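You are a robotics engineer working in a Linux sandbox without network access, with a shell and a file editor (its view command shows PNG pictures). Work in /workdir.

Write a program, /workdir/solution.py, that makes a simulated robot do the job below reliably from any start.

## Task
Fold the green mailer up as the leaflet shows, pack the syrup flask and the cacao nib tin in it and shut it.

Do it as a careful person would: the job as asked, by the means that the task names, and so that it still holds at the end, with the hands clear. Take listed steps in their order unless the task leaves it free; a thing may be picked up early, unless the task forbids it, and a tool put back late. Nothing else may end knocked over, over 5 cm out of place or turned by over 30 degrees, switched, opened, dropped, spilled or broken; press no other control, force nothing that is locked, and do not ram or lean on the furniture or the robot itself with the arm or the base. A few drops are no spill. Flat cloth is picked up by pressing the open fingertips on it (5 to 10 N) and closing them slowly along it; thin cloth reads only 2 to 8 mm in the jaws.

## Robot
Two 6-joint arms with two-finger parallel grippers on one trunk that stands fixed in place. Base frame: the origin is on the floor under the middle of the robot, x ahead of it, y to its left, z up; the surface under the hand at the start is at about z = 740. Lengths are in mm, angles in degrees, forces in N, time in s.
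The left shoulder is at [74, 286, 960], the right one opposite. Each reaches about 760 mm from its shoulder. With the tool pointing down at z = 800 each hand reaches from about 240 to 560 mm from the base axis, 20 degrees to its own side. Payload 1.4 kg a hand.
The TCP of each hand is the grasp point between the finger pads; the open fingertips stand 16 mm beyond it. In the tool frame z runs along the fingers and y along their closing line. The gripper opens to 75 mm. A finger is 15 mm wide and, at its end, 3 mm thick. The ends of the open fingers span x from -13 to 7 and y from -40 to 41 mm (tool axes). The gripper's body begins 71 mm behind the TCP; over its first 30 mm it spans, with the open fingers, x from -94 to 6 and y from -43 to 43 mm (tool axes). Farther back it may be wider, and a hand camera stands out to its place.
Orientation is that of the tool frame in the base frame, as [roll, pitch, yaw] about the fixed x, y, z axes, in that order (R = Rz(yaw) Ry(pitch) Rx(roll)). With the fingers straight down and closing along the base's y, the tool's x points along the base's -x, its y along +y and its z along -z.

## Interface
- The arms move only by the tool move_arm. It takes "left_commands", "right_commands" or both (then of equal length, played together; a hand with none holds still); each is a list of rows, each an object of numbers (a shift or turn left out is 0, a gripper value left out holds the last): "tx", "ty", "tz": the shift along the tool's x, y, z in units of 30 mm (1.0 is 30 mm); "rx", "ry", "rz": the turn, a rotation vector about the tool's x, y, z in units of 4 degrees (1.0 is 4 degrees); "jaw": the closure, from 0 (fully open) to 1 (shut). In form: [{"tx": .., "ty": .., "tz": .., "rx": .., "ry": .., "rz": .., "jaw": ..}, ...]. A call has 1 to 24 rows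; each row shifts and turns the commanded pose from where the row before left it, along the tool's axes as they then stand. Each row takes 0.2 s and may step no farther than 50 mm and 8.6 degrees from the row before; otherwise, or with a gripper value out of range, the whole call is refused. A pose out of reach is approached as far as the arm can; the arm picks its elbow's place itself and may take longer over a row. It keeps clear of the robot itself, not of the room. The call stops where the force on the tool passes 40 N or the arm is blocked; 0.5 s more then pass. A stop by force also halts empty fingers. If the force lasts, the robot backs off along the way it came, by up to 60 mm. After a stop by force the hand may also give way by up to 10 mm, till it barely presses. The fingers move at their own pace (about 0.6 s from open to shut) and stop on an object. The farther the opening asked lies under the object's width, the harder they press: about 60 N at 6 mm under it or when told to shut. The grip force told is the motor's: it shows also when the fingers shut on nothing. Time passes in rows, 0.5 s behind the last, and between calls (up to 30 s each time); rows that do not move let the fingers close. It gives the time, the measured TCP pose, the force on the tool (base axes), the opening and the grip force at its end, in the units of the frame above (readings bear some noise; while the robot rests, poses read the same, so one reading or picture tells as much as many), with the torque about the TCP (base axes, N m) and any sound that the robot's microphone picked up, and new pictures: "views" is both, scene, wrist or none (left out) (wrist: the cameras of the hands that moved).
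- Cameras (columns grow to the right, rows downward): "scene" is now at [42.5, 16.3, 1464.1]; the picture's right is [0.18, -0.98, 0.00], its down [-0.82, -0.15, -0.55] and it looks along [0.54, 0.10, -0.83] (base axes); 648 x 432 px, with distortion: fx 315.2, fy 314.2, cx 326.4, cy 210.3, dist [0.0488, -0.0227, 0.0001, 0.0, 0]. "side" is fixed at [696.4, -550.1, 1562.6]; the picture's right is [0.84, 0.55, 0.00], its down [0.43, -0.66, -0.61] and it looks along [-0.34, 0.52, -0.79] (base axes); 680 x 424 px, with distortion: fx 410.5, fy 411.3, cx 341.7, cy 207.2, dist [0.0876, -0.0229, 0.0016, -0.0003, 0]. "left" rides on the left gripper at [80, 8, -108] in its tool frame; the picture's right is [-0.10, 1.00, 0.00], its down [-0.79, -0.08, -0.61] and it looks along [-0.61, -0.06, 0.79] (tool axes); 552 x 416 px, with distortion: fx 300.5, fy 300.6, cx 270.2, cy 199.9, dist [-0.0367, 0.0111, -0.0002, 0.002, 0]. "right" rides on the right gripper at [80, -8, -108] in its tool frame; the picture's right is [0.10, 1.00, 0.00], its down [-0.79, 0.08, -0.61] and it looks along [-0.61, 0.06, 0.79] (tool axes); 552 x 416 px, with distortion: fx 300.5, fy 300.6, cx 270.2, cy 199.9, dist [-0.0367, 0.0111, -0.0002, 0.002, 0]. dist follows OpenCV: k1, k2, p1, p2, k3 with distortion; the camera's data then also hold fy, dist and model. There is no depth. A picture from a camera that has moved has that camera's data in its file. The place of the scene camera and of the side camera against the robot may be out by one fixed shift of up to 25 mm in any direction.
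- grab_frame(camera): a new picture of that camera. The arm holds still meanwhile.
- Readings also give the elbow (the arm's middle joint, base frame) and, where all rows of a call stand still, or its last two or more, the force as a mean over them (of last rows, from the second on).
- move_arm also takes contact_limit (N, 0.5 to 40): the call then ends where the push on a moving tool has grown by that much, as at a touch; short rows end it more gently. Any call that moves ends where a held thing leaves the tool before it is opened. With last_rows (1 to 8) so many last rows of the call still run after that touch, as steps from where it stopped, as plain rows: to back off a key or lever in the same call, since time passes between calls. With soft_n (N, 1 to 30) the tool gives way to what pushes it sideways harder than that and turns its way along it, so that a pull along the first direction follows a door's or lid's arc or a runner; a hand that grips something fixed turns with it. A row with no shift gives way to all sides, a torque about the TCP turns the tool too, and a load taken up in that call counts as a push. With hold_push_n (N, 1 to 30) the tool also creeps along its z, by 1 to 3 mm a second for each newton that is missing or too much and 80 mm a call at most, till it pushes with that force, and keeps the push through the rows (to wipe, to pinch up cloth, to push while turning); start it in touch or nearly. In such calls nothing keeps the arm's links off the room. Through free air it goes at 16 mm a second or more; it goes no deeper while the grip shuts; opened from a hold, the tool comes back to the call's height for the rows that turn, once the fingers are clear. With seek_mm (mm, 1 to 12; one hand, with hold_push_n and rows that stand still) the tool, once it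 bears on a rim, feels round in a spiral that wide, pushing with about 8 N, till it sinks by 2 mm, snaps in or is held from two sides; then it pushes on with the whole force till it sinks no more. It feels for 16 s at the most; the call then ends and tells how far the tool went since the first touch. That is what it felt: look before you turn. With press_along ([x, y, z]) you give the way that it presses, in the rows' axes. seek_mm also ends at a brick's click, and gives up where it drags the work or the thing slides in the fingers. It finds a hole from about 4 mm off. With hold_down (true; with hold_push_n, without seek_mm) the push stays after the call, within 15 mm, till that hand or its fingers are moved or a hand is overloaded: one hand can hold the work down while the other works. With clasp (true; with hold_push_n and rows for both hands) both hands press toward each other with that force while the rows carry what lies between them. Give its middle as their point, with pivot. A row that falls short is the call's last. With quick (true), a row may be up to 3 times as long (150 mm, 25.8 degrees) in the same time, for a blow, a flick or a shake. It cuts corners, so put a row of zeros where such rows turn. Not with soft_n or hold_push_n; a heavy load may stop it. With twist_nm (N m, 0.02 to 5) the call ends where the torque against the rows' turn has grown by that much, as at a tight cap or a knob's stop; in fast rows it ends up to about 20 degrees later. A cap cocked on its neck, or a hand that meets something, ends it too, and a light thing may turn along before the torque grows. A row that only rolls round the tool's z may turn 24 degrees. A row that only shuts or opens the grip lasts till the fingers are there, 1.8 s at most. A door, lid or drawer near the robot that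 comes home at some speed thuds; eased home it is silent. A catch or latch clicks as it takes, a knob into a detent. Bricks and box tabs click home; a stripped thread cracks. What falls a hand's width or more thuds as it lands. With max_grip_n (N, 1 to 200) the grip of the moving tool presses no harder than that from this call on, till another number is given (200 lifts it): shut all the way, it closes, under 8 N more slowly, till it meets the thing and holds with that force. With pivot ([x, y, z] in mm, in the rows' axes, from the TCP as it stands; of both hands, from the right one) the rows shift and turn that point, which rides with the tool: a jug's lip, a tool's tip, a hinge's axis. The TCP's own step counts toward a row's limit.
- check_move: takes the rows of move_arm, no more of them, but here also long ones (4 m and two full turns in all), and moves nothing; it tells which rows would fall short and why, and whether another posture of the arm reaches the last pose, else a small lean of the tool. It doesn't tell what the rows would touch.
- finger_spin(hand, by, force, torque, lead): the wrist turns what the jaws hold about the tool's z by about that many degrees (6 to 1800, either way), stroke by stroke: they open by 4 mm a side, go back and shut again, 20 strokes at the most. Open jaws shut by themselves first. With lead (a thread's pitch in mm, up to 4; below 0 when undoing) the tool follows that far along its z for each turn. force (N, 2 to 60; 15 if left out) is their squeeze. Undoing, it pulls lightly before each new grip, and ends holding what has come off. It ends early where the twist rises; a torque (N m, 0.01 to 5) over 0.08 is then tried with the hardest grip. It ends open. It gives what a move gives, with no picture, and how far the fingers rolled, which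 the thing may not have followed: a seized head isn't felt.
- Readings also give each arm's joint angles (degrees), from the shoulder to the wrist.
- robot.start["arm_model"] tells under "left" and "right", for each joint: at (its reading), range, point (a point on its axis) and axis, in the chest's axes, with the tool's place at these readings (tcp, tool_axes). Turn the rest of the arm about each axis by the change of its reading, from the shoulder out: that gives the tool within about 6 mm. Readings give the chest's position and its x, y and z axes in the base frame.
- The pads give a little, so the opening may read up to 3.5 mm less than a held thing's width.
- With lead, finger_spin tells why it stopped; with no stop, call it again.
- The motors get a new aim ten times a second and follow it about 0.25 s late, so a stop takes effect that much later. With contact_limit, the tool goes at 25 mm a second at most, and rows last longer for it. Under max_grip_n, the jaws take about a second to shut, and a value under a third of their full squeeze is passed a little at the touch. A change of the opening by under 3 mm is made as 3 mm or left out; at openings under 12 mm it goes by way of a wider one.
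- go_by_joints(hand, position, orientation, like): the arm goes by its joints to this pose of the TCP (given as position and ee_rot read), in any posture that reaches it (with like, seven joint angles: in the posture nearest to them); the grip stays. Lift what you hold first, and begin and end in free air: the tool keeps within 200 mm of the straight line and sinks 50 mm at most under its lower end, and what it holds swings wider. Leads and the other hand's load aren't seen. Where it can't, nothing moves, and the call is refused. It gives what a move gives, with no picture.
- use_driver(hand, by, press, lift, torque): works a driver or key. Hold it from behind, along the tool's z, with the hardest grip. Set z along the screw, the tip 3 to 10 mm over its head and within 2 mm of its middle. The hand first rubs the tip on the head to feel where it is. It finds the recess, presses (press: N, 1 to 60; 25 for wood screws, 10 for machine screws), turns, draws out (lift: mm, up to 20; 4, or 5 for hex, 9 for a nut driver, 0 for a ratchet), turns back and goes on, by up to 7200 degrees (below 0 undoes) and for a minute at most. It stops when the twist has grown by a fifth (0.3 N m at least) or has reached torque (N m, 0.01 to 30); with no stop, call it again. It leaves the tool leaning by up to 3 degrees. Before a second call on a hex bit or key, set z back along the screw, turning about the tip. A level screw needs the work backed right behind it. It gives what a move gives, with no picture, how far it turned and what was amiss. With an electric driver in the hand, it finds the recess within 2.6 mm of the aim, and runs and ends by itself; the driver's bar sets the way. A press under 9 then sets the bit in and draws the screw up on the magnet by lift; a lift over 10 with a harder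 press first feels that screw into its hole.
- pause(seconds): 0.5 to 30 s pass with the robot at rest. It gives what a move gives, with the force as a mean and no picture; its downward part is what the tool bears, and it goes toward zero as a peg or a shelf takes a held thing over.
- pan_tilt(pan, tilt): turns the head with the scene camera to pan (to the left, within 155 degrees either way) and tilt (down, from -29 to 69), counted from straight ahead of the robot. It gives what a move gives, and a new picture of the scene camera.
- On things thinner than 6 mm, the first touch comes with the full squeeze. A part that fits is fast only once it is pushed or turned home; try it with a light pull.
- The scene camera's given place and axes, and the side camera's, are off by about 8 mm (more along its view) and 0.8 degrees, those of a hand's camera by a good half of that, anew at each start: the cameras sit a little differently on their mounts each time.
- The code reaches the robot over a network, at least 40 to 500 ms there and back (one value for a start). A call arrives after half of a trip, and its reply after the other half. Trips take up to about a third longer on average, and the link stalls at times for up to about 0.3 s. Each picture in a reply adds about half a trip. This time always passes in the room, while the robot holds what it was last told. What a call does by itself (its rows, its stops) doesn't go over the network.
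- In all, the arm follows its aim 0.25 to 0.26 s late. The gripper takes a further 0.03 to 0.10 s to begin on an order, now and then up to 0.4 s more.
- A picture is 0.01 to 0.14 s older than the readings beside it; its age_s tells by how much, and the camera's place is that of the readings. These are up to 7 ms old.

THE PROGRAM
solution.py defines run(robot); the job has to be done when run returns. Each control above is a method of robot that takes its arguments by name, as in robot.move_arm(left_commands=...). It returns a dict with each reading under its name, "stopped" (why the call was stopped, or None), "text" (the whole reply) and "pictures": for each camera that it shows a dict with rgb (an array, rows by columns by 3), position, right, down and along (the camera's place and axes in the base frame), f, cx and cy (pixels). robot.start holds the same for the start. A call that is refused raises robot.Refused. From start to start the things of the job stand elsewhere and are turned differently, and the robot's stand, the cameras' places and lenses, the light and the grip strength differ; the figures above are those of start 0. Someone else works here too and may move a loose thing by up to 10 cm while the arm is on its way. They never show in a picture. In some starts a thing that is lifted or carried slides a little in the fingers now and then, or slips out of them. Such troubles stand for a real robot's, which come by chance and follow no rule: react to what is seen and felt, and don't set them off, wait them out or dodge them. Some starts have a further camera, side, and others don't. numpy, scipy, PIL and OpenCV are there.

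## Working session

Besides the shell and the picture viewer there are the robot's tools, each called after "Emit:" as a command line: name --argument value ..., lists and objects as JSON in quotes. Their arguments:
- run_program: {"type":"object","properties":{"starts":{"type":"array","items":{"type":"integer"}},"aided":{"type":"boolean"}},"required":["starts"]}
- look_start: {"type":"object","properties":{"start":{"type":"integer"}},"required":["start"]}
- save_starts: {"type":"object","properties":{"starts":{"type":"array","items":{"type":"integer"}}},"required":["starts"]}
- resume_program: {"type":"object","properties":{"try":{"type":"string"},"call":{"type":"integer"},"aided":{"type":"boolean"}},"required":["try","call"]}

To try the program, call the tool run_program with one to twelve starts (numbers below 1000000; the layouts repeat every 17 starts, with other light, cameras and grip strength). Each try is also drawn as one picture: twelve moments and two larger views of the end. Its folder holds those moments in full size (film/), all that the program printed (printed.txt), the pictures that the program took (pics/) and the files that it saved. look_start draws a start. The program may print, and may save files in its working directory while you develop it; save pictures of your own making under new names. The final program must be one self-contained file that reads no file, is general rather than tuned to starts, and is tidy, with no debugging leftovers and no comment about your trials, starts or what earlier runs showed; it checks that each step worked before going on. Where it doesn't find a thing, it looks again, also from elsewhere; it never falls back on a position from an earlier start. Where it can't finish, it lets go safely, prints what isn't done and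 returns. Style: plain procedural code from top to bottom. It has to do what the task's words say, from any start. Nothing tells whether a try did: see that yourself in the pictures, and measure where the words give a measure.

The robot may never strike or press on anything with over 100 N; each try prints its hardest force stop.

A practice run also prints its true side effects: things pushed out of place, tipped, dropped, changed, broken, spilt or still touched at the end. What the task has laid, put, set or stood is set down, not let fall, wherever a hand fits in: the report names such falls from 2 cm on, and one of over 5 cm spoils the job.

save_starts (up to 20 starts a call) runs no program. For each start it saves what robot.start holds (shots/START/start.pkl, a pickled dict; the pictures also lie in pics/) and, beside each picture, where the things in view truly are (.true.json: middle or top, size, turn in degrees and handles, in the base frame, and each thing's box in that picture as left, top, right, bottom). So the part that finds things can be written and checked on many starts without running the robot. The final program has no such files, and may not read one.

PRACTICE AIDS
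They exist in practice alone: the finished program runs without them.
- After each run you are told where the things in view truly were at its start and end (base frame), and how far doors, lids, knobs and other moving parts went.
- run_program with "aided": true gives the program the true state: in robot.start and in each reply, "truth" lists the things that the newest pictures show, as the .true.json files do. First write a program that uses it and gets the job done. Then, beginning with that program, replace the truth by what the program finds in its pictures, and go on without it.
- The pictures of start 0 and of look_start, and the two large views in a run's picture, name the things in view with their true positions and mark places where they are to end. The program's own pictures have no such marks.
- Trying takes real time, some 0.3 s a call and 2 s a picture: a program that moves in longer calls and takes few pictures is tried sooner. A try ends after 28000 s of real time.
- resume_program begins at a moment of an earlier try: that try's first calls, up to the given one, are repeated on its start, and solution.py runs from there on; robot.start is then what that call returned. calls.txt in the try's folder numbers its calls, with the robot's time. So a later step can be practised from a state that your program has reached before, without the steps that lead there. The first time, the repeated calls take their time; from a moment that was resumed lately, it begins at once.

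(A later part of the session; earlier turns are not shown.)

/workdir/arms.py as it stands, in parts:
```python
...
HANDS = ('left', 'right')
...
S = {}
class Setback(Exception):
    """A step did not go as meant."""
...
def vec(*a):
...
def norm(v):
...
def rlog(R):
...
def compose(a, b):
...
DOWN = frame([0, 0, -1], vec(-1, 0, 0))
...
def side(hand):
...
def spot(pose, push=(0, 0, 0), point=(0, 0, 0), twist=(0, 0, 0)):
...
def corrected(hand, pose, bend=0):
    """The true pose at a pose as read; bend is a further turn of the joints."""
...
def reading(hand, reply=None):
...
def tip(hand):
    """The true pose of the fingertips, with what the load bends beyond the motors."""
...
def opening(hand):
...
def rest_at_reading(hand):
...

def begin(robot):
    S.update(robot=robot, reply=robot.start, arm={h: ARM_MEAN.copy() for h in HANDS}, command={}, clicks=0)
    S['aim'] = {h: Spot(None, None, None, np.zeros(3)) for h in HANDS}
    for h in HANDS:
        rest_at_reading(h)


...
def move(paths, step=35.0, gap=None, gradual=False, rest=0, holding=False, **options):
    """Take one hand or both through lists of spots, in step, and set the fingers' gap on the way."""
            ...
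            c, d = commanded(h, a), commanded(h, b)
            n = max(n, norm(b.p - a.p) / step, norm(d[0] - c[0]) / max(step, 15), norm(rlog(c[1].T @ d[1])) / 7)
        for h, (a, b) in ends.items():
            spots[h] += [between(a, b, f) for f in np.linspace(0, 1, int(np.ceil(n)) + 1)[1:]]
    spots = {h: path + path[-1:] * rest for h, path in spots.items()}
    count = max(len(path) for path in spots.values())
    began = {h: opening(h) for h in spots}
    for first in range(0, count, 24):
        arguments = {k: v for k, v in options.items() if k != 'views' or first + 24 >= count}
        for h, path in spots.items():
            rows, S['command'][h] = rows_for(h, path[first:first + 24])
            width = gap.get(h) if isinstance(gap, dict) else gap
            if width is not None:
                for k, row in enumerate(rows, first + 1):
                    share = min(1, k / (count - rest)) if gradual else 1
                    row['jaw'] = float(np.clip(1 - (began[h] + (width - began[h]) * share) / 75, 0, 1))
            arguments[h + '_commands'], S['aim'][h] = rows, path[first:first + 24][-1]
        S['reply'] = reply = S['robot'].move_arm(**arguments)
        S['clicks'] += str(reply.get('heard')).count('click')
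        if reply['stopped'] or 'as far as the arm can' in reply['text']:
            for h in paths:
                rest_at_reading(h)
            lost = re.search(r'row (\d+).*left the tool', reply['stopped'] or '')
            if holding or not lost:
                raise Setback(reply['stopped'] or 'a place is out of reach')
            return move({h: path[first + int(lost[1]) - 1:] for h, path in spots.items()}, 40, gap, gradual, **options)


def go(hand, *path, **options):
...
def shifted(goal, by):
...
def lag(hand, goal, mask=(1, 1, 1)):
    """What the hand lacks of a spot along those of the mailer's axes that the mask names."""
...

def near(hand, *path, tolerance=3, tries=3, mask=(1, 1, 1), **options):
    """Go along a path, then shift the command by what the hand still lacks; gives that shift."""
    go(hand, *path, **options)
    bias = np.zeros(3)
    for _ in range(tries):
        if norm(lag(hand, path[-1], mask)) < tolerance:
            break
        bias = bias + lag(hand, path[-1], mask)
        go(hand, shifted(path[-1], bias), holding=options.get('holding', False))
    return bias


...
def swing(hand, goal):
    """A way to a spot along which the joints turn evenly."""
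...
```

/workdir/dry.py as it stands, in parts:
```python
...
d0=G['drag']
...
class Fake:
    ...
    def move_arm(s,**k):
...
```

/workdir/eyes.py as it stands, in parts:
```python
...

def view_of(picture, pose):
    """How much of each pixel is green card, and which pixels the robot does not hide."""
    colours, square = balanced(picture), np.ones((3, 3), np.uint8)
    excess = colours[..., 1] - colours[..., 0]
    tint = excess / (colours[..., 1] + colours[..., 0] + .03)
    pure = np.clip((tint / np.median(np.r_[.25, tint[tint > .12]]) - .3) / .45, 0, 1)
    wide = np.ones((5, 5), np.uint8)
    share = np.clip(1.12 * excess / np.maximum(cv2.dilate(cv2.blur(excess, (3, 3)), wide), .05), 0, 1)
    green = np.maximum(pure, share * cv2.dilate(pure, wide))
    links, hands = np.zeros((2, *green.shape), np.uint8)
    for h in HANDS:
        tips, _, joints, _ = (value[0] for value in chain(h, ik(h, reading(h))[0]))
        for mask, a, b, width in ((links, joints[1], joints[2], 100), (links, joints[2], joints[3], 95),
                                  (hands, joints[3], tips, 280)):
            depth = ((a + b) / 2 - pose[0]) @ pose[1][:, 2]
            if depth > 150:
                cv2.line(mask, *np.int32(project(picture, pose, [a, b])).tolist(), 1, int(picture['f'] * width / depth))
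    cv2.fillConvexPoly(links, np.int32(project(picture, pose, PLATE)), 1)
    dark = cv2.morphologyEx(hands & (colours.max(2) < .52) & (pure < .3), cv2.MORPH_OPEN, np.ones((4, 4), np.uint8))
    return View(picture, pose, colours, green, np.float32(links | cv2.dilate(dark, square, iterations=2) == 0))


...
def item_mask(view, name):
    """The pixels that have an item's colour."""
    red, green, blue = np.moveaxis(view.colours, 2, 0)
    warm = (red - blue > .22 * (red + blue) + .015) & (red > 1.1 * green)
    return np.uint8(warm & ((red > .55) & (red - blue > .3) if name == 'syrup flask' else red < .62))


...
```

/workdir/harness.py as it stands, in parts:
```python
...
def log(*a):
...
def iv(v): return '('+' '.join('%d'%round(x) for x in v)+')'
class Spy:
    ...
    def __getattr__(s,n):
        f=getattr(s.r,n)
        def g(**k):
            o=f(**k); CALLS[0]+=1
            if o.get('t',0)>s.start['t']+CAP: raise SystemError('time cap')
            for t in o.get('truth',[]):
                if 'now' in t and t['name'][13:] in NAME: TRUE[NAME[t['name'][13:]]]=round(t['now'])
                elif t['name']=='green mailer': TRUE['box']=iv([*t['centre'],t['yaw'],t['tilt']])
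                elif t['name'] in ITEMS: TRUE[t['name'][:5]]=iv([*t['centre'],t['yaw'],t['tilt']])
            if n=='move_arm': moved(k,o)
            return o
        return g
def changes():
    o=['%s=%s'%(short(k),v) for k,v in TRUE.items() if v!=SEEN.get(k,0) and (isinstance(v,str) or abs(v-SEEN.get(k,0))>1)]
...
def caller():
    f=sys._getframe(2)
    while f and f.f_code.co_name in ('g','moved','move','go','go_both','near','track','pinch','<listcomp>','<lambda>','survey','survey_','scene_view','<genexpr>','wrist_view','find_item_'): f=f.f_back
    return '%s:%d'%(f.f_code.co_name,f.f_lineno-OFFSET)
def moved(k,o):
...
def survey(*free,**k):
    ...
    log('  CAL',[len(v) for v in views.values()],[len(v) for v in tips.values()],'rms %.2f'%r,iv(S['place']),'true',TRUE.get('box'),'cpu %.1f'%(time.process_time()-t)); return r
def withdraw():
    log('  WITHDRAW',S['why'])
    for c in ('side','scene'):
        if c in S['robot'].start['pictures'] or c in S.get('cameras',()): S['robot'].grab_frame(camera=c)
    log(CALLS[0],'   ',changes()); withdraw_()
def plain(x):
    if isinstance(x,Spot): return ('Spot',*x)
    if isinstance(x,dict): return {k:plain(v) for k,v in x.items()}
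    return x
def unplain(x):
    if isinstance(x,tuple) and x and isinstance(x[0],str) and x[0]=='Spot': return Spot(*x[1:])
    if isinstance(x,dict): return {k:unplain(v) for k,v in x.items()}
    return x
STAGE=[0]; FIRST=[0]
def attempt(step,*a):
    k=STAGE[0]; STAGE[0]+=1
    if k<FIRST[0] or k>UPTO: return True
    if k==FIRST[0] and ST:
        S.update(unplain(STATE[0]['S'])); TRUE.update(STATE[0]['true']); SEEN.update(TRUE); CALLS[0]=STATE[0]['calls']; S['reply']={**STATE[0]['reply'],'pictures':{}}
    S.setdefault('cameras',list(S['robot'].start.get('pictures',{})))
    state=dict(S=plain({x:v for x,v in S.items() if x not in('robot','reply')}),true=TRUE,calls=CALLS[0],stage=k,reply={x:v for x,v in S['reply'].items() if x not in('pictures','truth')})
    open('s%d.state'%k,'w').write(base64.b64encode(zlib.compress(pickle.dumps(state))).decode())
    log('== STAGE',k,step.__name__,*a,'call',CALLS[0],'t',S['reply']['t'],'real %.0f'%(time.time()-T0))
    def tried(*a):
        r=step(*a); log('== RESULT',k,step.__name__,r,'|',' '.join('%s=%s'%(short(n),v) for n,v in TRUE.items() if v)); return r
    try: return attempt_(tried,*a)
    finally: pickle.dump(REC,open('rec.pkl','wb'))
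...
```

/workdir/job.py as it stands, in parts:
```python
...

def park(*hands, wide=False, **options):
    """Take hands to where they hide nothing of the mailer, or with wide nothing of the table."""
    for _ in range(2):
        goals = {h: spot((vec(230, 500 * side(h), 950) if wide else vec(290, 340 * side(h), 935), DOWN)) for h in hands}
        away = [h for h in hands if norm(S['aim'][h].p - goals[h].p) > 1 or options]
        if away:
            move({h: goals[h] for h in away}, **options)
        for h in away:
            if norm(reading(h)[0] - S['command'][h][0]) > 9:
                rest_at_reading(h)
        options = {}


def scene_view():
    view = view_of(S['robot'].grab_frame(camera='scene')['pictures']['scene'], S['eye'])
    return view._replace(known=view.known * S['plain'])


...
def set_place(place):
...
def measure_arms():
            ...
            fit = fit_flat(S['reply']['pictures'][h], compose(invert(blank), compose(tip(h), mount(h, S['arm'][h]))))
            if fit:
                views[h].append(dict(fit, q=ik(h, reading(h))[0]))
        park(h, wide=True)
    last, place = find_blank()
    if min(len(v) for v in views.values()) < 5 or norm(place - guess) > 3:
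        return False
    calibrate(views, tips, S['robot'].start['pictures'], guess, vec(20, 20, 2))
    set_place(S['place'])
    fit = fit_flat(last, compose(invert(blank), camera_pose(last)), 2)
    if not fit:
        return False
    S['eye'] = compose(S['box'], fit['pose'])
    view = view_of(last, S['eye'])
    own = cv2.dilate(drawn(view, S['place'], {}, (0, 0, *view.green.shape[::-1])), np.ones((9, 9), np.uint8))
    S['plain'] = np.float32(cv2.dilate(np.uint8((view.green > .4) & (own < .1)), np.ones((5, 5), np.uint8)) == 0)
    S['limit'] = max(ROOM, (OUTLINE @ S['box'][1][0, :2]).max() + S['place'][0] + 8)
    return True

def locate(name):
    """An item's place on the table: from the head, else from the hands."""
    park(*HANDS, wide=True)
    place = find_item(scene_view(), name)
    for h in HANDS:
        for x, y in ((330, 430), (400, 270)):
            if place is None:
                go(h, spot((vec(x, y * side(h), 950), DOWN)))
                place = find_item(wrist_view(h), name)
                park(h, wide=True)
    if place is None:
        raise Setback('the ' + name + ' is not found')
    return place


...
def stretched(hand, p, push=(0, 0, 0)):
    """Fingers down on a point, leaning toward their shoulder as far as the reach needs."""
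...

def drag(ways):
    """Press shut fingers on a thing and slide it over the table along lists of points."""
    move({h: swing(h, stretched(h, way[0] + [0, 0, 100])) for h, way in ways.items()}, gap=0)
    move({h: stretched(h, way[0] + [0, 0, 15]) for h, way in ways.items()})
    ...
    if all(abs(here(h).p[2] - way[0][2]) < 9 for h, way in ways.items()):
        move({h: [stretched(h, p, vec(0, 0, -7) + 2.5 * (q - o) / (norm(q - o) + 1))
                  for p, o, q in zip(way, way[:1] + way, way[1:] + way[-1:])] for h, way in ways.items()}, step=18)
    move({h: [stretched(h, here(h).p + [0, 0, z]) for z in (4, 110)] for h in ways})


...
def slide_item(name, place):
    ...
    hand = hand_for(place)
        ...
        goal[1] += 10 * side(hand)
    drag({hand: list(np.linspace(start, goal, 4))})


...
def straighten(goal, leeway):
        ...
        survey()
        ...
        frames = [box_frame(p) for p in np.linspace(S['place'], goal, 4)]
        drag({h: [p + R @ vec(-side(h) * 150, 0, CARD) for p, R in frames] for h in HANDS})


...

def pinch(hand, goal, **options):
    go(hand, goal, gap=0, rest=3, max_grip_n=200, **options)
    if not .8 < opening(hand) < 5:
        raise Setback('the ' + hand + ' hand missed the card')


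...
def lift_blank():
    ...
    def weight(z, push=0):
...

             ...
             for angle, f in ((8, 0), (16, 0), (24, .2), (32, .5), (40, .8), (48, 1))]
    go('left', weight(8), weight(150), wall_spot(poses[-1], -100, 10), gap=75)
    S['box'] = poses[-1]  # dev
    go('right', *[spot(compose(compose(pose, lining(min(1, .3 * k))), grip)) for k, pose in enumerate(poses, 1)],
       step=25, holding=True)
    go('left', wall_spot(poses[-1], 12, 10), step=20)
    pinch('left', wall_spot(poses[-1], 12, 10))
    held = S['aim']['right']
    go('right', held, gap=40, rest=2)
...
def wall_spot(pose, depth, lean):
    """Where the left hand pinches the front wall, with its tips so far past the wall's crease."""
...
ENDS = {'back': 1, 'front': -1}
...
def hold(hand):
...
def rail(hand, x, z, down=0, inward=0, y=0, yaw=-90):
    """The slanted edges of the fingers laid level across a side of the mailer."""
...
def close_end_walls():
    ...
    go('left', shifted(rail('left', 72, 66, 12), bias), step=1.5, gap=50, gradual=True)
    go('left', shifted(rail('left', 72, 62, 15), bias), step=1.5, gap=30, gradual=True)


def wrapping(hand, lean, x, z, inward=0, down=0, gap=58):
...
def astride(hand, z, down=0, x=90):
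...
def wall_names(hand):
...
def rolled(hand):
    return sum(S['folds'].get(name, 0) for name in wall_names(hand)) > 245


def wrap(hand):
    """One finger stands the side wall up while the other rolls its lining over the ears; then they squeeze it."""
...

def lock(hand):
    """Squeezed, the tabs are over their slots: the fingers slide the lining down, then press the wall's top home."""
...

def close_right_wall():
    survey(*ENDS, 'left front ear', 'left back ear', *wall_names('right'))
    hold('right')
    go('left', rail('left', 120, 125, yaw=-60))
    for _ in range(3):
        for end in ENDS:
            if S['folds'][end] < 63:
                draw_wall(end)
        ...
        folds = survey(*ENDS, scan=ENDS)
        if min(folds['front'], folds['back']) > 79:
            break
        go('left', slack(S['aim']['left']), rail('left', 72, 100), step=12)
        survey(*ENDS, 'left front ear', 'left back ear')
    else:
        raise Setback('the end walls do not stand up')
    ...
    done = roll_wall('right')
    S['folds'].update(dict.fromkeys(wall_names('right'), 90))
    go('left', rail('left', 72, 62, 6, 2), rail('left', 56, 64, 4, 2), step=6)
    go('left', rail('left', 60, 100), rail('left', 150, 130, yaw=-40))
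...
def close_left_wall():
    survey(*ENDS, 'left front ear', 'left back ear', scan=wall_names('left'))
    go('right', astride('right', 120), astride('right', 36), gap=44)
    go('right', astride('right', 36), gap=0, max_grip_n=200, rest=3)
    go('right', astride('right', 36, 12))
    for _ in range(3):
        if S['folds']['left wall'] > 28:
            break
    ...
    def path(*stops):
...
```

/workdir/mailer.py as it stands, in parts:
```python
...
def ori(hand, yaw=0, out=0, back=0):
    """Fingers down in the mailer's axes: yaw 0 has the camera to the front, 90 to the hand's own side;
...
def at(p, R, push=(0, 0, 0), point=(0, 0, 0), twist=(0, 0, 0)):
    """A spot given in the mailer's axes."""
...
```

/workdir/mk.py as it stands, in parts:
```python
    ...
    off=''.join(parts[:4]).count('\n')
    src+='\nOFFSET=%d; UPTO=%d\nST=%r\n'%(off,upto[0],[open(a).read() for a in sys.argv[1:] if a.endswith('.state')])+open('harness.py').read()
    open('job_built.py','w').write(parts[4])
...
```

```bash
cd /workdir; cat > /tmp/p1.py <<'EOF'
import re
def sub(f,a,b,n=1):
    s=open(f).read(); assert s.count(a)>=1,(f,a); assert n==0 or s.count(a)==n,(f,a,s.count(a)); open(f,'w').write(s.replace(a,b))
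EOF
cat > /tmp/e1.py <<'EOF'
exec(open('/tmp/p1.py').read())
# arms
sub('arms.py','''def begin(robot):''','''def reseat(hand):
    """Rows only add to the last command, so where the arm is off it in free air, give it as a whole pose."""
    (p, R), (q, Q) = S['command'][hand], reading(hand)
    if norm(p - q) > 6 or norm(rlog(R.T @ Q)) > 2:
        try:
            S['reply'] = S['robot'].go_by_joints(
                hand=hand, position=(p - 16 * R[:, 2]).tolist(), like=list(S['reply'][hand + '_joint angles']),
                orientation=Rotation.from_matrix(R).as_euler('xyz', degrees=True).tolist())
        except S['robot'].Refused:
            rest_at_reading(hand)


def begin(robot):''')
sub('arms.py','''        arguments = {k: v for k, v in options.items() if k != 'views' or first + 24 >= count}
''','''        arguments = {k: v for k, v in options.items() if k != 'views' or first + 24 >= count}
        before = {key: dict(S[key]) for key in ('command', 'aim')}
''')
sub('arms.py','''        S['reply'] = reply = S['robot'].move_arm(**arguments)
''','''        try:
            S['reply'] = reply = S['robot'].move_arm(**arguments)
        except S['robot'].Refused as refusal:
            S.update(before)
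            raise Setback(str(refusal))
''')
sub('arms.py','''def near(hand, *path, tolerance=3, tries=3, mask=(1, 1, 1), **options):
    """Go along a path, then shift the command by what the hand still lacks; gives that shift."""
    go(hand, *path, **options)
    bias = np.zeros(3)
    for _ in range(tries):
        if norm(lag(hand, path[-1], mask)) < tolerance:
            break
        bias = bias + lag(hand, path[-1], mask)
        go(hand, shifted(path[-1], bias), holding=options.get('holding', False))
    return bias
''','''def make_up(hands, tolerance=3, tries=3, mask=(1, 1, 1), holding=False):
    """Shift the commands by what the hands still lack of their aims; gives the shifts."""
    goals, bias = {h: S['aim'][h] for h in hands}, {h: np.zeros(3) for h in hands}
    for _ in range(tries):
        lags = {h: lag(h, goals[h], mask) for h in hands}
        if max(map(norm, lags.values())) < tolerance:
            break
        bias = {h: bias[h] + lags[h] for h in hands}
        move({h: shifted(goals[h], bias[h]) for h in hands}, holding=holding)
    return bias


def near(hand, *path, tolerance=3, tries=3, mask=(1, 1, 1), **options):
    """Go along a path and make up for the lag at its end; gives the shift that this took."""
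    go(hand, *path, **options)
    return make_up([hand], tolerance, tries, mask, options.get('holding', False))[hand]
''')
# eyes
sub('eyes.py','''def view_of(picture, pose):''','''def warm(colours):
    red, green, blue = np.moveaxis(colours, 2, 0)
    return (red - blue > .22 * (red + blue) + .015) & (red > 1.1 * green)


def view_of(picture, pose):''')
sub('eyes.py','''    dark = cv2.morphologyEx(hands & (colours.max(2) < .52) & (pure < .3), cv2.MORPH_OPEN, np.ones((4, 4), np.uint8))
''','''    dark = hands & (colours.max(2) < .52) & (pure < .3) & ~warm(colours)
    dark = cv2.morphologyEx(dark, cv2.MORPH_OPEN, np.ones((4, 4), np.uint8))
''')
sub('eyes.py','''    red, green, blue = np.moveaxis(view.colours, 2, 0)
    warm = (red - blue > .22 * (red + blue) + .015) & (red > 1.1 * green)
    return np.uint8(warm & ((red > .55) & (red - blue > .3) if name == 'syrup flask' else red < .62))
''','''    red, _, blue = np.moveaxis(view.colours, 2, 0)
    return np.uint8(warm(view.colours) & ((red > .55) & (red - blue > .3) if name == 'syrup flask' else red < .62))
''')
# job
s=open('job.py').read()
a=s.index('def park('); b=s.index('def scene_view')
s=s[:a]+'''def parking(hand, wide=False):
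    """Where a hand hides nothing of the mailer, or with wide nothing of the table."""
    return spot((vec(230, 500 * side(hand), 950) if wide else vec(290, 340 * side(hand), 935), DOWN))


def park(*hands, wide=False):
    away = [h for h in hands if norm(S['aim'][h].p - parking(h, wide).p) > 1]
    if away:
        move({h: parking(h, wide) for h in away})
    for h in away:
        reseat(h)


'''+s[b:]
a=s.index('def withdraw('); b=s.index('def attempt')
s=s[:a]+'''def withdraw():
    """Open the fingers, draw the hands back along them and take them out of the way."""
    for h in HANDS:
        try:
            held = spot(tip(h))
            if held.p[2] < 900 or abs(held.p[1]) < 300:
                go(h, held, gap=min(75, opening(h) + 20), max_grip_n=200, rest=2)
                go(h, shifted(held, vec(0, 0, 15) - 60 * held.R[:, 2] * [.5, 1, 1]), step=20)
                if norm(reading(h)[0] - S['command'][h][0]) > 12:
                    rest_at_reading(h)
                go(h, shifted(S['aim'][h], [0, 0, max(0, 890 - S['aim'][h].p[2])]))
            go(h, *swing(h, parking(h)))
        except Setback:
            continue
        reseat(h)


'''+s[b:]
open('job.py','w').write(s)
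sub('job.py','''    set_place(S['place'])
    fit =''','''    set_place(S['place'])
    S['aim'] = {h: spot(corrected(h, S['command'][h])) for h in HANDS}
    fit =''')
sub('job.py','((330, 430), (400, 270))','((280, 480), (420, 450), (400, 270), (280, 250))')
sub('job.py','''        move({h: [stretched(h, p, vec(0, 0, -7) + 2.5 * (q - o) / (norm(q - o) + 1))
                  for p, o, q in zip(way, way[:1] + way, way[1:] + way[-1:])] for h, way in ways.items()}, step=18)
''','''        move({h: [stretched(h, p, vec(0, 0, -7) + pull * (q - o) / (norm(q - o) + 1))
                  for p, o, q in zip(way, way[:1] + way, way[1:] + way[-1:])] for h, way in ways.items()}, step=18)
        make_up(ways, 7, 2, (1, 1, 0))
''')
sub('job.py','def drag(ways):','def drag(ways, pull):')
sub('job.py','drag({hand: list(np.linspace(start, goal, 4))})','drag({hand: list(np.linspace(start, goal, 4))}, 2.5)')
sub('job.py','for p, R in frames] for h in HANDS})','for p, R in frames] for h in HANDS}, 3.4)')
sub('job.py','''    go('left', weight(8), weight(150), wall_spot(poses[-1], -100, 10), gap=75)
''','''    sagged = compose(poses[-1], (vec(0, 0, -9), np.eye(3)))
    go('left', weight(8), weight(150), wall_spot(sagged, -100, 10), gap=75)
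''')
sub('job.py','''    go('left', wall_spot(poses[-1], 12, 10), step=20)
    pinch('left', wall_spot(poses[-1], 12, 10))
    held''','''    for depth in (10, 4, -2):
        go('left', wall_spot(sagged, depth, 10), step=20, gap=75)
        if pinches('left', wall_spot(poses[-1], depth, 10), step=3):
            break
    else:
        raise Setback('the left hand missed the front wall')
    held''')
sub('job.py','''def pinch(hand, goal, **options):
    go(hand, goal, gap=0, rest=3, max_grip_n=200, **options)
    if not .8 < opening(hand) < 5:
        raise''','''def pinches(hand, goal, **options):
    go(hand, goal, gap=0, rest=3, max_grip_n=200, **options)
    return .8 < opening(hand) < 5


def pinch(hand, goal, **options):
    if not pinches(hand, goal, **options):
        raise''')
sub('job.py','''step=1.5, gap=30, gradual=True)
''','''step=1.5, gap=30, gradual=True)
    go('left', shifted(rail('left', 72, 58, 17), bias), step=1.5, gap=19, gradual=True)
''')
sub('job.py','''    return sum(S['folds'].get(name, 0) for name in wall_names(hand)) > 245
''','''    """A side wall stays upright only with its tabs in their slots."""
    survey(scan=wall_names(hand))
    if S['folds'][hand + ' wall'] > 80:
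        S['folds'].update(dict.fromkeys(wall_names(hand), 90))
    return S['folds'][hand + ' wall'] > 80
''')
s=open('job.py').read()
a=s.index('def lock('); b=s.index('def close_right_wall')
s=s[:a]+'''def clear_of_wall(hand):
    return at((-side(hand) * 150, -10, 130), ori(hand, -30, 35))


def sink_tabs(hand):
    """Squeezed, the tabs are over their slots: the fingers press down and ease off till the lining slides."""
    held = S['aim'][hand]
    for _ in range(2):
        if opening(hand) > 10.5:
            go(hand, held, gap=0, rest=6)
    held = held._replace(push=vec(0, 0, -21, 0, 0, 0))
    go(hand, held, step=8)
    for grip in (13, 9, 6):
        go(hand, held, gap=0, max_grip_n=grip, rest=4)
    go(hand, astride(hand, 15), gap=30, max_grip_n=200, rest=2)
    go(hand, astride(hand, 110), clear_of_wall(hand))


def seat_wall(hand):
    """Press on a rolled wall's top, which clicks its tabs home."""
    def on_top(z, down=0):
        return rail(hand, 66, z, down, y=-3, yaw=-86)

    go(hand, clear_of_wall(hand), on_top(100), gap=0)
    go(hand, on_top(78), on_top(72, 24), step=8, rest=1)
    go(hand, on_top(76), on_top(100), clear_of_wall(hand))


def roll_wall(hand):
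    """Roll a side wall over and lock it, till both its tabs have clicked."""
    clicks, stays = S['clicks'], False
    for _ in range(3):
        if stays:
            go(hand, astride(hand, 110), astride(hand, 13), gap=36)
            go(hand, astride(hand, 13), gap=0, max_grip_n=200, rest=4)
        else:
            go(hand, wrapping(hand, 55, 250, 110, gap=20), wrapping(hand, 66, 235, 32, gap=20), gap=20)
            wrap(hand)
        sink_tabs(hand)
        stays = rolled(hand)
        if stays:
            seat_wall(hand)
            if S['clicks'] >= clicks + 2:
                break
    return stays


'''+s[b:]
open('job.py','w').write(s)
sub('job.py','''    survey(*ENDS, 'left front ear', 'left back ear', *wall_names('right'))
    hold('right')''','''    survey(*ENDS, 'left front ear', 'left back ear', *wall_names('right'))
    if S['folds']['right wall'] > 80:
        seat_wall('right')
        park('right')
        return rolled('right')
    hold('right')''')
sub('job.py',"if min(folds['front'], folds['back']) > 79:","if min(folds['front'], folds['back']) > 82:")
sub('job.py',"survey(*ENDS, 'left front ear', 'left back ear')\n    else","survey('left front ear', 'left back ear', scan=ENDS)\n    else")
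sub('job.py','''    S['folds'].update(dict.fromkeys(wall_names('right'), 90))
    go('left', rail('left', 72, 62, 6, 2)''','''    go('left', rail('left', 72, 62, 6, 2)''')
sub('job.py','''    survey(*ENDS, 'left front ear', 'left back ear', scan=wall_names('left'))
''','''    survey(*ENDS, 'left front ear', 'left back ear', scan=wall_names('left'))
    if S['folds']['left wall'] > 80:
        seat_wall('left')
        park('left')
        return rolled('left')
''')
sub('harness.py',"""            if n=='move_arm': moved(k,o)
""","""            if n=='move_arm': moved(k,o)
            if n=='go_by_joints':
                h=k['hand']; log(CALLS[0],'t%.0f'%o['t'],'RESEAT',h,*['%s %s'%(iv(reading(h,r)[0]-S['command'][h][0]),iv(rlog(reading(h,r)[1]@S['command'][h][1].T))) for r in (S['reply'],o)],o['stopped'])
""")
sub('harness.py',"        f=getattr(s.r,n)\n","        f=getattr(s.r,n)\n        if n=='Refused': return f\n")
sub('harness.py',"'go_both','near',","'go_both','near','make_up','pinches','rolled','<dictcomp>',")
EOF
python3 /tmp/e1.py && grep -n "hang(55\|wall_spot(pose, 1, 10)" job.py; cat dry.py | head -80
```

```text
274:        return about(wall_spot(pose, 1, 10), (pose[0] + pose[1] @ [-35, 56.5, 0], pose[1][:, 0]), push, moment)
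276:    go('left', hang(55, 1, 100, 370, 8, 150, -96), hang(62, 1, 150, 375, 0, 100, -70), hang(70, 2, 200, z=55),
"""python3 dry.py layout [first:last step] [frames]: run the program against a kinematic stand-in and report clearances"""
import sys,os,numpy as np,cv2,pickle,inspect
import model
from model import *
from mont import mont
np.set_printoptions(precision=0,suppress=True,linewidth=200)
lay=int(sys.argv[1]); first,lastk=[int(a) for a in (sys.argv[2] if len(sys.argv)>2 else '0:99').split(':')]
want=[int(a) for a in sys.argv[3].split(',')] if len(sys.argv)>3 and sys.argv[3] else []
FAR=int(os.environ.get("FAR",600)); ALL=os.environ.get('ALL')
G={'__name__':'dry'}; src=''.join(open(f).read() for f in ('arms.py','cams.py','mailer.py','eyes.py','job.py')); st0=pickle.load(open('shots/%d/start.pkl'%lay,'rb'))
import truth as TR
T={t['name']:t for t in TR.truth(lay)} if isinstance(TR.truth(lay),list) else TR.truth(lay)
W={n:vec(*T[n]['centre'][:2],T[n]['yaw']) for n in ('green mailer','syrup flask','cacao nib tin')}
exec(compile(src,'solution.py','exec'),G); SS=G['S']
pend={}; gaps={h:75 for h in HANDS}; now={}; frames=[]; N=[0]; last=[None]; grip=[2]
rf=G['rows_for']
def rows_for(h,spots): pend[h]=spots; return rf(h,spots)
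G['rows_for']=rows_for
def survey(*a,**k):
    G['set_place'](SS['place'])
    for n in (*a,*k.get('scan',())): SS['folds'].setdefault(n,0)
    return SS['folds']
def calibrate(*a): SS['place']=W['green mailer'].copy()
class V:
    green=np.zeros((432,648),np.float32)
G.update(survey=survey,calibrate=calibrate,find_blank=lambda:(st0['pictures']['scene'],W['green mailer'].copy()),fit_flat=lambda *a:dict(pose=(np.zeros(3),np.eye(3))),
  fingertips=lambda *a:[],view_of=lambda *a:V,drawn=lambda *a:V.green,scene_view=lambda:V,wrist_view=lambda h:V,find_item=lambda v,n:W[n].copy(),in_mailer=lambda n:n in SS['packed'])
d0=G['drag']
def drag(ways):
    d0(ways)
    if len(ways)==2:
        a,b=ways['left'][-1],ways['right'][-1]; SS['place']=vec(*(a+b)[:2]/2,np.degrees(np.arctan2((b-a)[1],(b-a)[0])))
    else:
        w=list(ways.values())[0]
        for n in G['ITEMS']:
            if norm(W[n][:2]-w[0][:2])<5: W[n][:2]=w[-1][:2]
G['drag']=drag
class Fake:
    start=st0; t=0
    def reply(s):
        r=dict(st0,stopped=None,text='',t=round(s.t,1)); r['heard']='click' if 'lock' in [f.function for f in inspect.stack()] else None
        for h in now:
            p,R=G['commanded'](h,now[h]._replace(push=np.zeros(6))); r[h+'_position']=list(p-16*R[:,2]); r[h+'_ee_rot']=list(Rotation.from_matrix(R).as_euler('xyz',degrees=True)); r[h+'_opening']=gaps[h]
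            SS['command_dry']=1
        return r
    def pause(s,**k): s.t+=k['seconds']; return s.reply()
    def __getattr__(s,n): return lambda **k: s.reply()
    def move_arm(s,**k):
        hs=[h for h in HANDS if h+'_commands' in k]; n=len(k[hs[0]+'_commands']); s.t+=.2*n+.8; N[0]+=1
        st=[f for f in inspect.stack() if f.filename=='solution.py' and f.function not in('move','go','go_both','near','track','pinch','run','attempt','<listcomp>')]
        fn=st[0].function; off=len(''.join(open(f).read() for f in ('arms.py','cams.py','mailer.py','eyes.py')).split('\n'))-1
        for h in HANDS: now.setdefault(h,SS['aim'][h])
        for h in hs:
            for r in k[h+'_commands']:
                assert np.hypot(np.hypot(r['tx'],r['ty']),r['tz'])*30<=50 and np.hypot(np.hypot(r['rx'],r['ry']),r['rz'])*4<=8.6,(fn,r)
        w={}; B=SS['box'] if 'box' in SS and fn!='measure_arms' else box_frame(W['green mailer']); A1=SS.get('folds',{})
        state=repr((B,A1)); still=state==last[0]; last[0]=state
        def note(key,v):
            if key not in w or v[0]<w[key][0]: w[key]=v
        items={n[:5]:cuboid(*[(-v/2,v/2) for v in G['ITEMS'][n][:2]],(0,22))@rot(2,W[n][2]).T+[*W[n][:2],740] for n in G['ITEMS'] if n not in SS['packed']}
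        for i in sorted(set(range(n-1,-1,-1 if n<8 else -2))):
            for h in hs:
                now[h]=pend[h][i]; r=k[h+'_commands'][i]
                if 'jaw' in r: gaps[h]=max(75*(1-r['jaw']),52 if fn=='pick' else 8 if fn in('wrap','lock') else 2)
            act={h:arm_parts(h,(now[h].p-now[h].R@now[h].point,now[h].R),gaps[h]) for h in HANDS}
            cp={h:G['commanded'](h,now[h]) for h in HANDS}; com={h:arm_parts(h,cp[h],gaps[h]) for h in HANDS}
            box=box_parts(A1,B)
            note('hands',clearance(act['left'],act['right'],40)+(i,)); note('cmd',clearance(com['left'],com['right'],30)+(i,))
            for h in hs:
                q,m=ik(h,cp[h]); note('ik',(round(m),h[0],np.int32(q),i))
                note('plate',clearance({k:v for k,v in com[h].items() if k not in('upper',)},{'':PLATE},40)+(h[0],i))
                big={k:v for k,v in act[h].items() if not k.endswith('.0')}
                note('table',min((round(v[:,2].min()-740,1),k,h[0],i) for k,v in big.items()))
                if fn not in('pick','pack'): note('item',clearance(big,items,25)+(h[0],i))
            for h in HANDS:
                big={k:v for k,v in act[h].items() if not k.endswith('.0')}
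                if i==n-1 or still: note('box'+h[0],clearance(big,box,15)+(i,))
        note("far",(-round(max(v[:,0].max() for v in box.values()))*(fn.startswith("fold_") or fn.startswith("crease")),)); note('boxitem',clearance(box,items,25)); note('boxplate',clearance(box,{'':PLATE},25))
        lim=dict(hands=25,cmd=15,ik=10,plate=15,table=5,boxl=4,boxr=4,far=-FAR,item=15,boxitem=15,boxplate=20)
        o=['| %s %s'%(k,' '.join(str(x) for x in v)) for k,v in w.items() if v[0]<lim[k]]
```

```bash
cd /workdir; sed -i 's/wall_spot(pose, 1, 10)/wall_spot(pose, 6, 10)/' job.py
python3 - <<'EOF'
exec(open('/tmp/p1.py').read())
sub('dry.py','def drag(ways):\n    d0(ways)','def drag(ways,pull):\n    d0(ways,pull)')
sub('dry.py',"if 'lock' in [f","if 'seat_wall' in [f")
sub('dry.py',"'near','track','pinch',","'near','make_up','pinches','track','pinch',")
sub('dry.py',"fn in('wrap','lock')","fn in('wrap','sink_tabs')")
sub('dry.py',"    start=st0; t=0\n","    start=st0; t=0; Refused=KeyboardInterrupt\n")
EOF
timeout 500 python3 dry.py 1 2>&1 | cut -c1-150 | grep -E "Error|Traceback|line|done|shut|lift_blank|hang|fold_back|close_end|seat" | head -40; python3 mk.py && python3 smoke.py 2>&1 | tail -3
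```

```text
49 t117 lift_blank 246 r 12 | boxr -1.2 f-1.2 right_lining 11
50 t119 lift_blank 249 l 6 | boxl 3.6 body front 5 | boxr -1.2 f-1.2 right_lining 0
51 t121 lift_blank 250 l 7 | boxl -7.2 f+1.3 front 0 | boxr -1.2 f-1.2 right_lining 0
52 t122 lift_blank 255 r 3 | boxl -0.4 f-1.1 front 0
53 t127 lift_blank 256 r 17 | boxl -0.4 f-1.1 front 0
54 t130 fold_back_wall 276 l 13 | boxl -0.4 f-1.1 front 12
55 t134 fold_back_wall 278 l 16 | boxl -0.4 f-1.1 front 15 | far -605
56 t138 fold_back_wall 279 l 15 | boxl -0.4 f-1.1 front 14 | boxplate 6.2 left_lining 
57 t139 fold_back_wall 280 l 2 | boxl 3.6 f+1.1 front 0 | boxplate 6.2 left_lining 
115 t289 close_end_walls 446 l 6 | boxl -1.1 f-1.1 left_back_ear 5
116 t290 close_end_walls 448 l 2 | boxl 1.0 f-1.1 left_back_ear 1 | boxr 1.3 f-1.3 lid 1
117 t291 close_end_walls 449 l 3 | boxl 0.2 f+1.1 left_front_ear 2 | boxr 1.3 f-1.3 lid 0
118 t293 close_end_walls 450 l 3 | boxl -1.4 f-1.1 left_back_ear 2 | boxr 1.3 f-1.3 lid 0
134 t327 seat_wall 514 r 10 | boxl -1.4 f-1.1 left_back_ear 1
135 t330 seat_wall 515 r 14 | boxl -1.4 f-1.1 left_back_ear 1 | boxr 0.3 f-1.1 right_top 13
136 t334 seat_wall 516 r 15 | boxl -1.4 f-1.1 left_back_ear 0 | boxr 1.1 f-1.1 right_top 0
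164 t396 seat_wall 514 l 10 | boxr -3.9 f+1.1 right_lining 1
165 t399 seat_wall 515 l 14 | boxl 0.3 f+1.1 left_top 13 | boxr -3.9 f+1.1 right_lining 1
166 t403 seat_wall 516 l 15 | boxl 1.1 f+1.1 left_top 0 | boxr -3.9 f+1.1 right_lining 0
223 t535 shut_lid 747 r 3 | boxr 1.9 f+1.1 lid 2
224 t537 shut_lid 747 r 2 | boxr -1.2 f+1.1 tuck 0
== 14 shut_lid True t549 calls 230 [385.   0. -90.]
The mailer is folded, packed and shut.
1614 lines
Not done: finding the mailer, making room round the flask, making room round the tin, raising the front and back wall, setting the mailer straight, folding the left ears in, folding the right ears in, creasing the right wall, rolling the right wall over, rolling the left wall over, packing the flask, packing the tin, folding the wings, folding the tuck flap, shutting the lid. 
```

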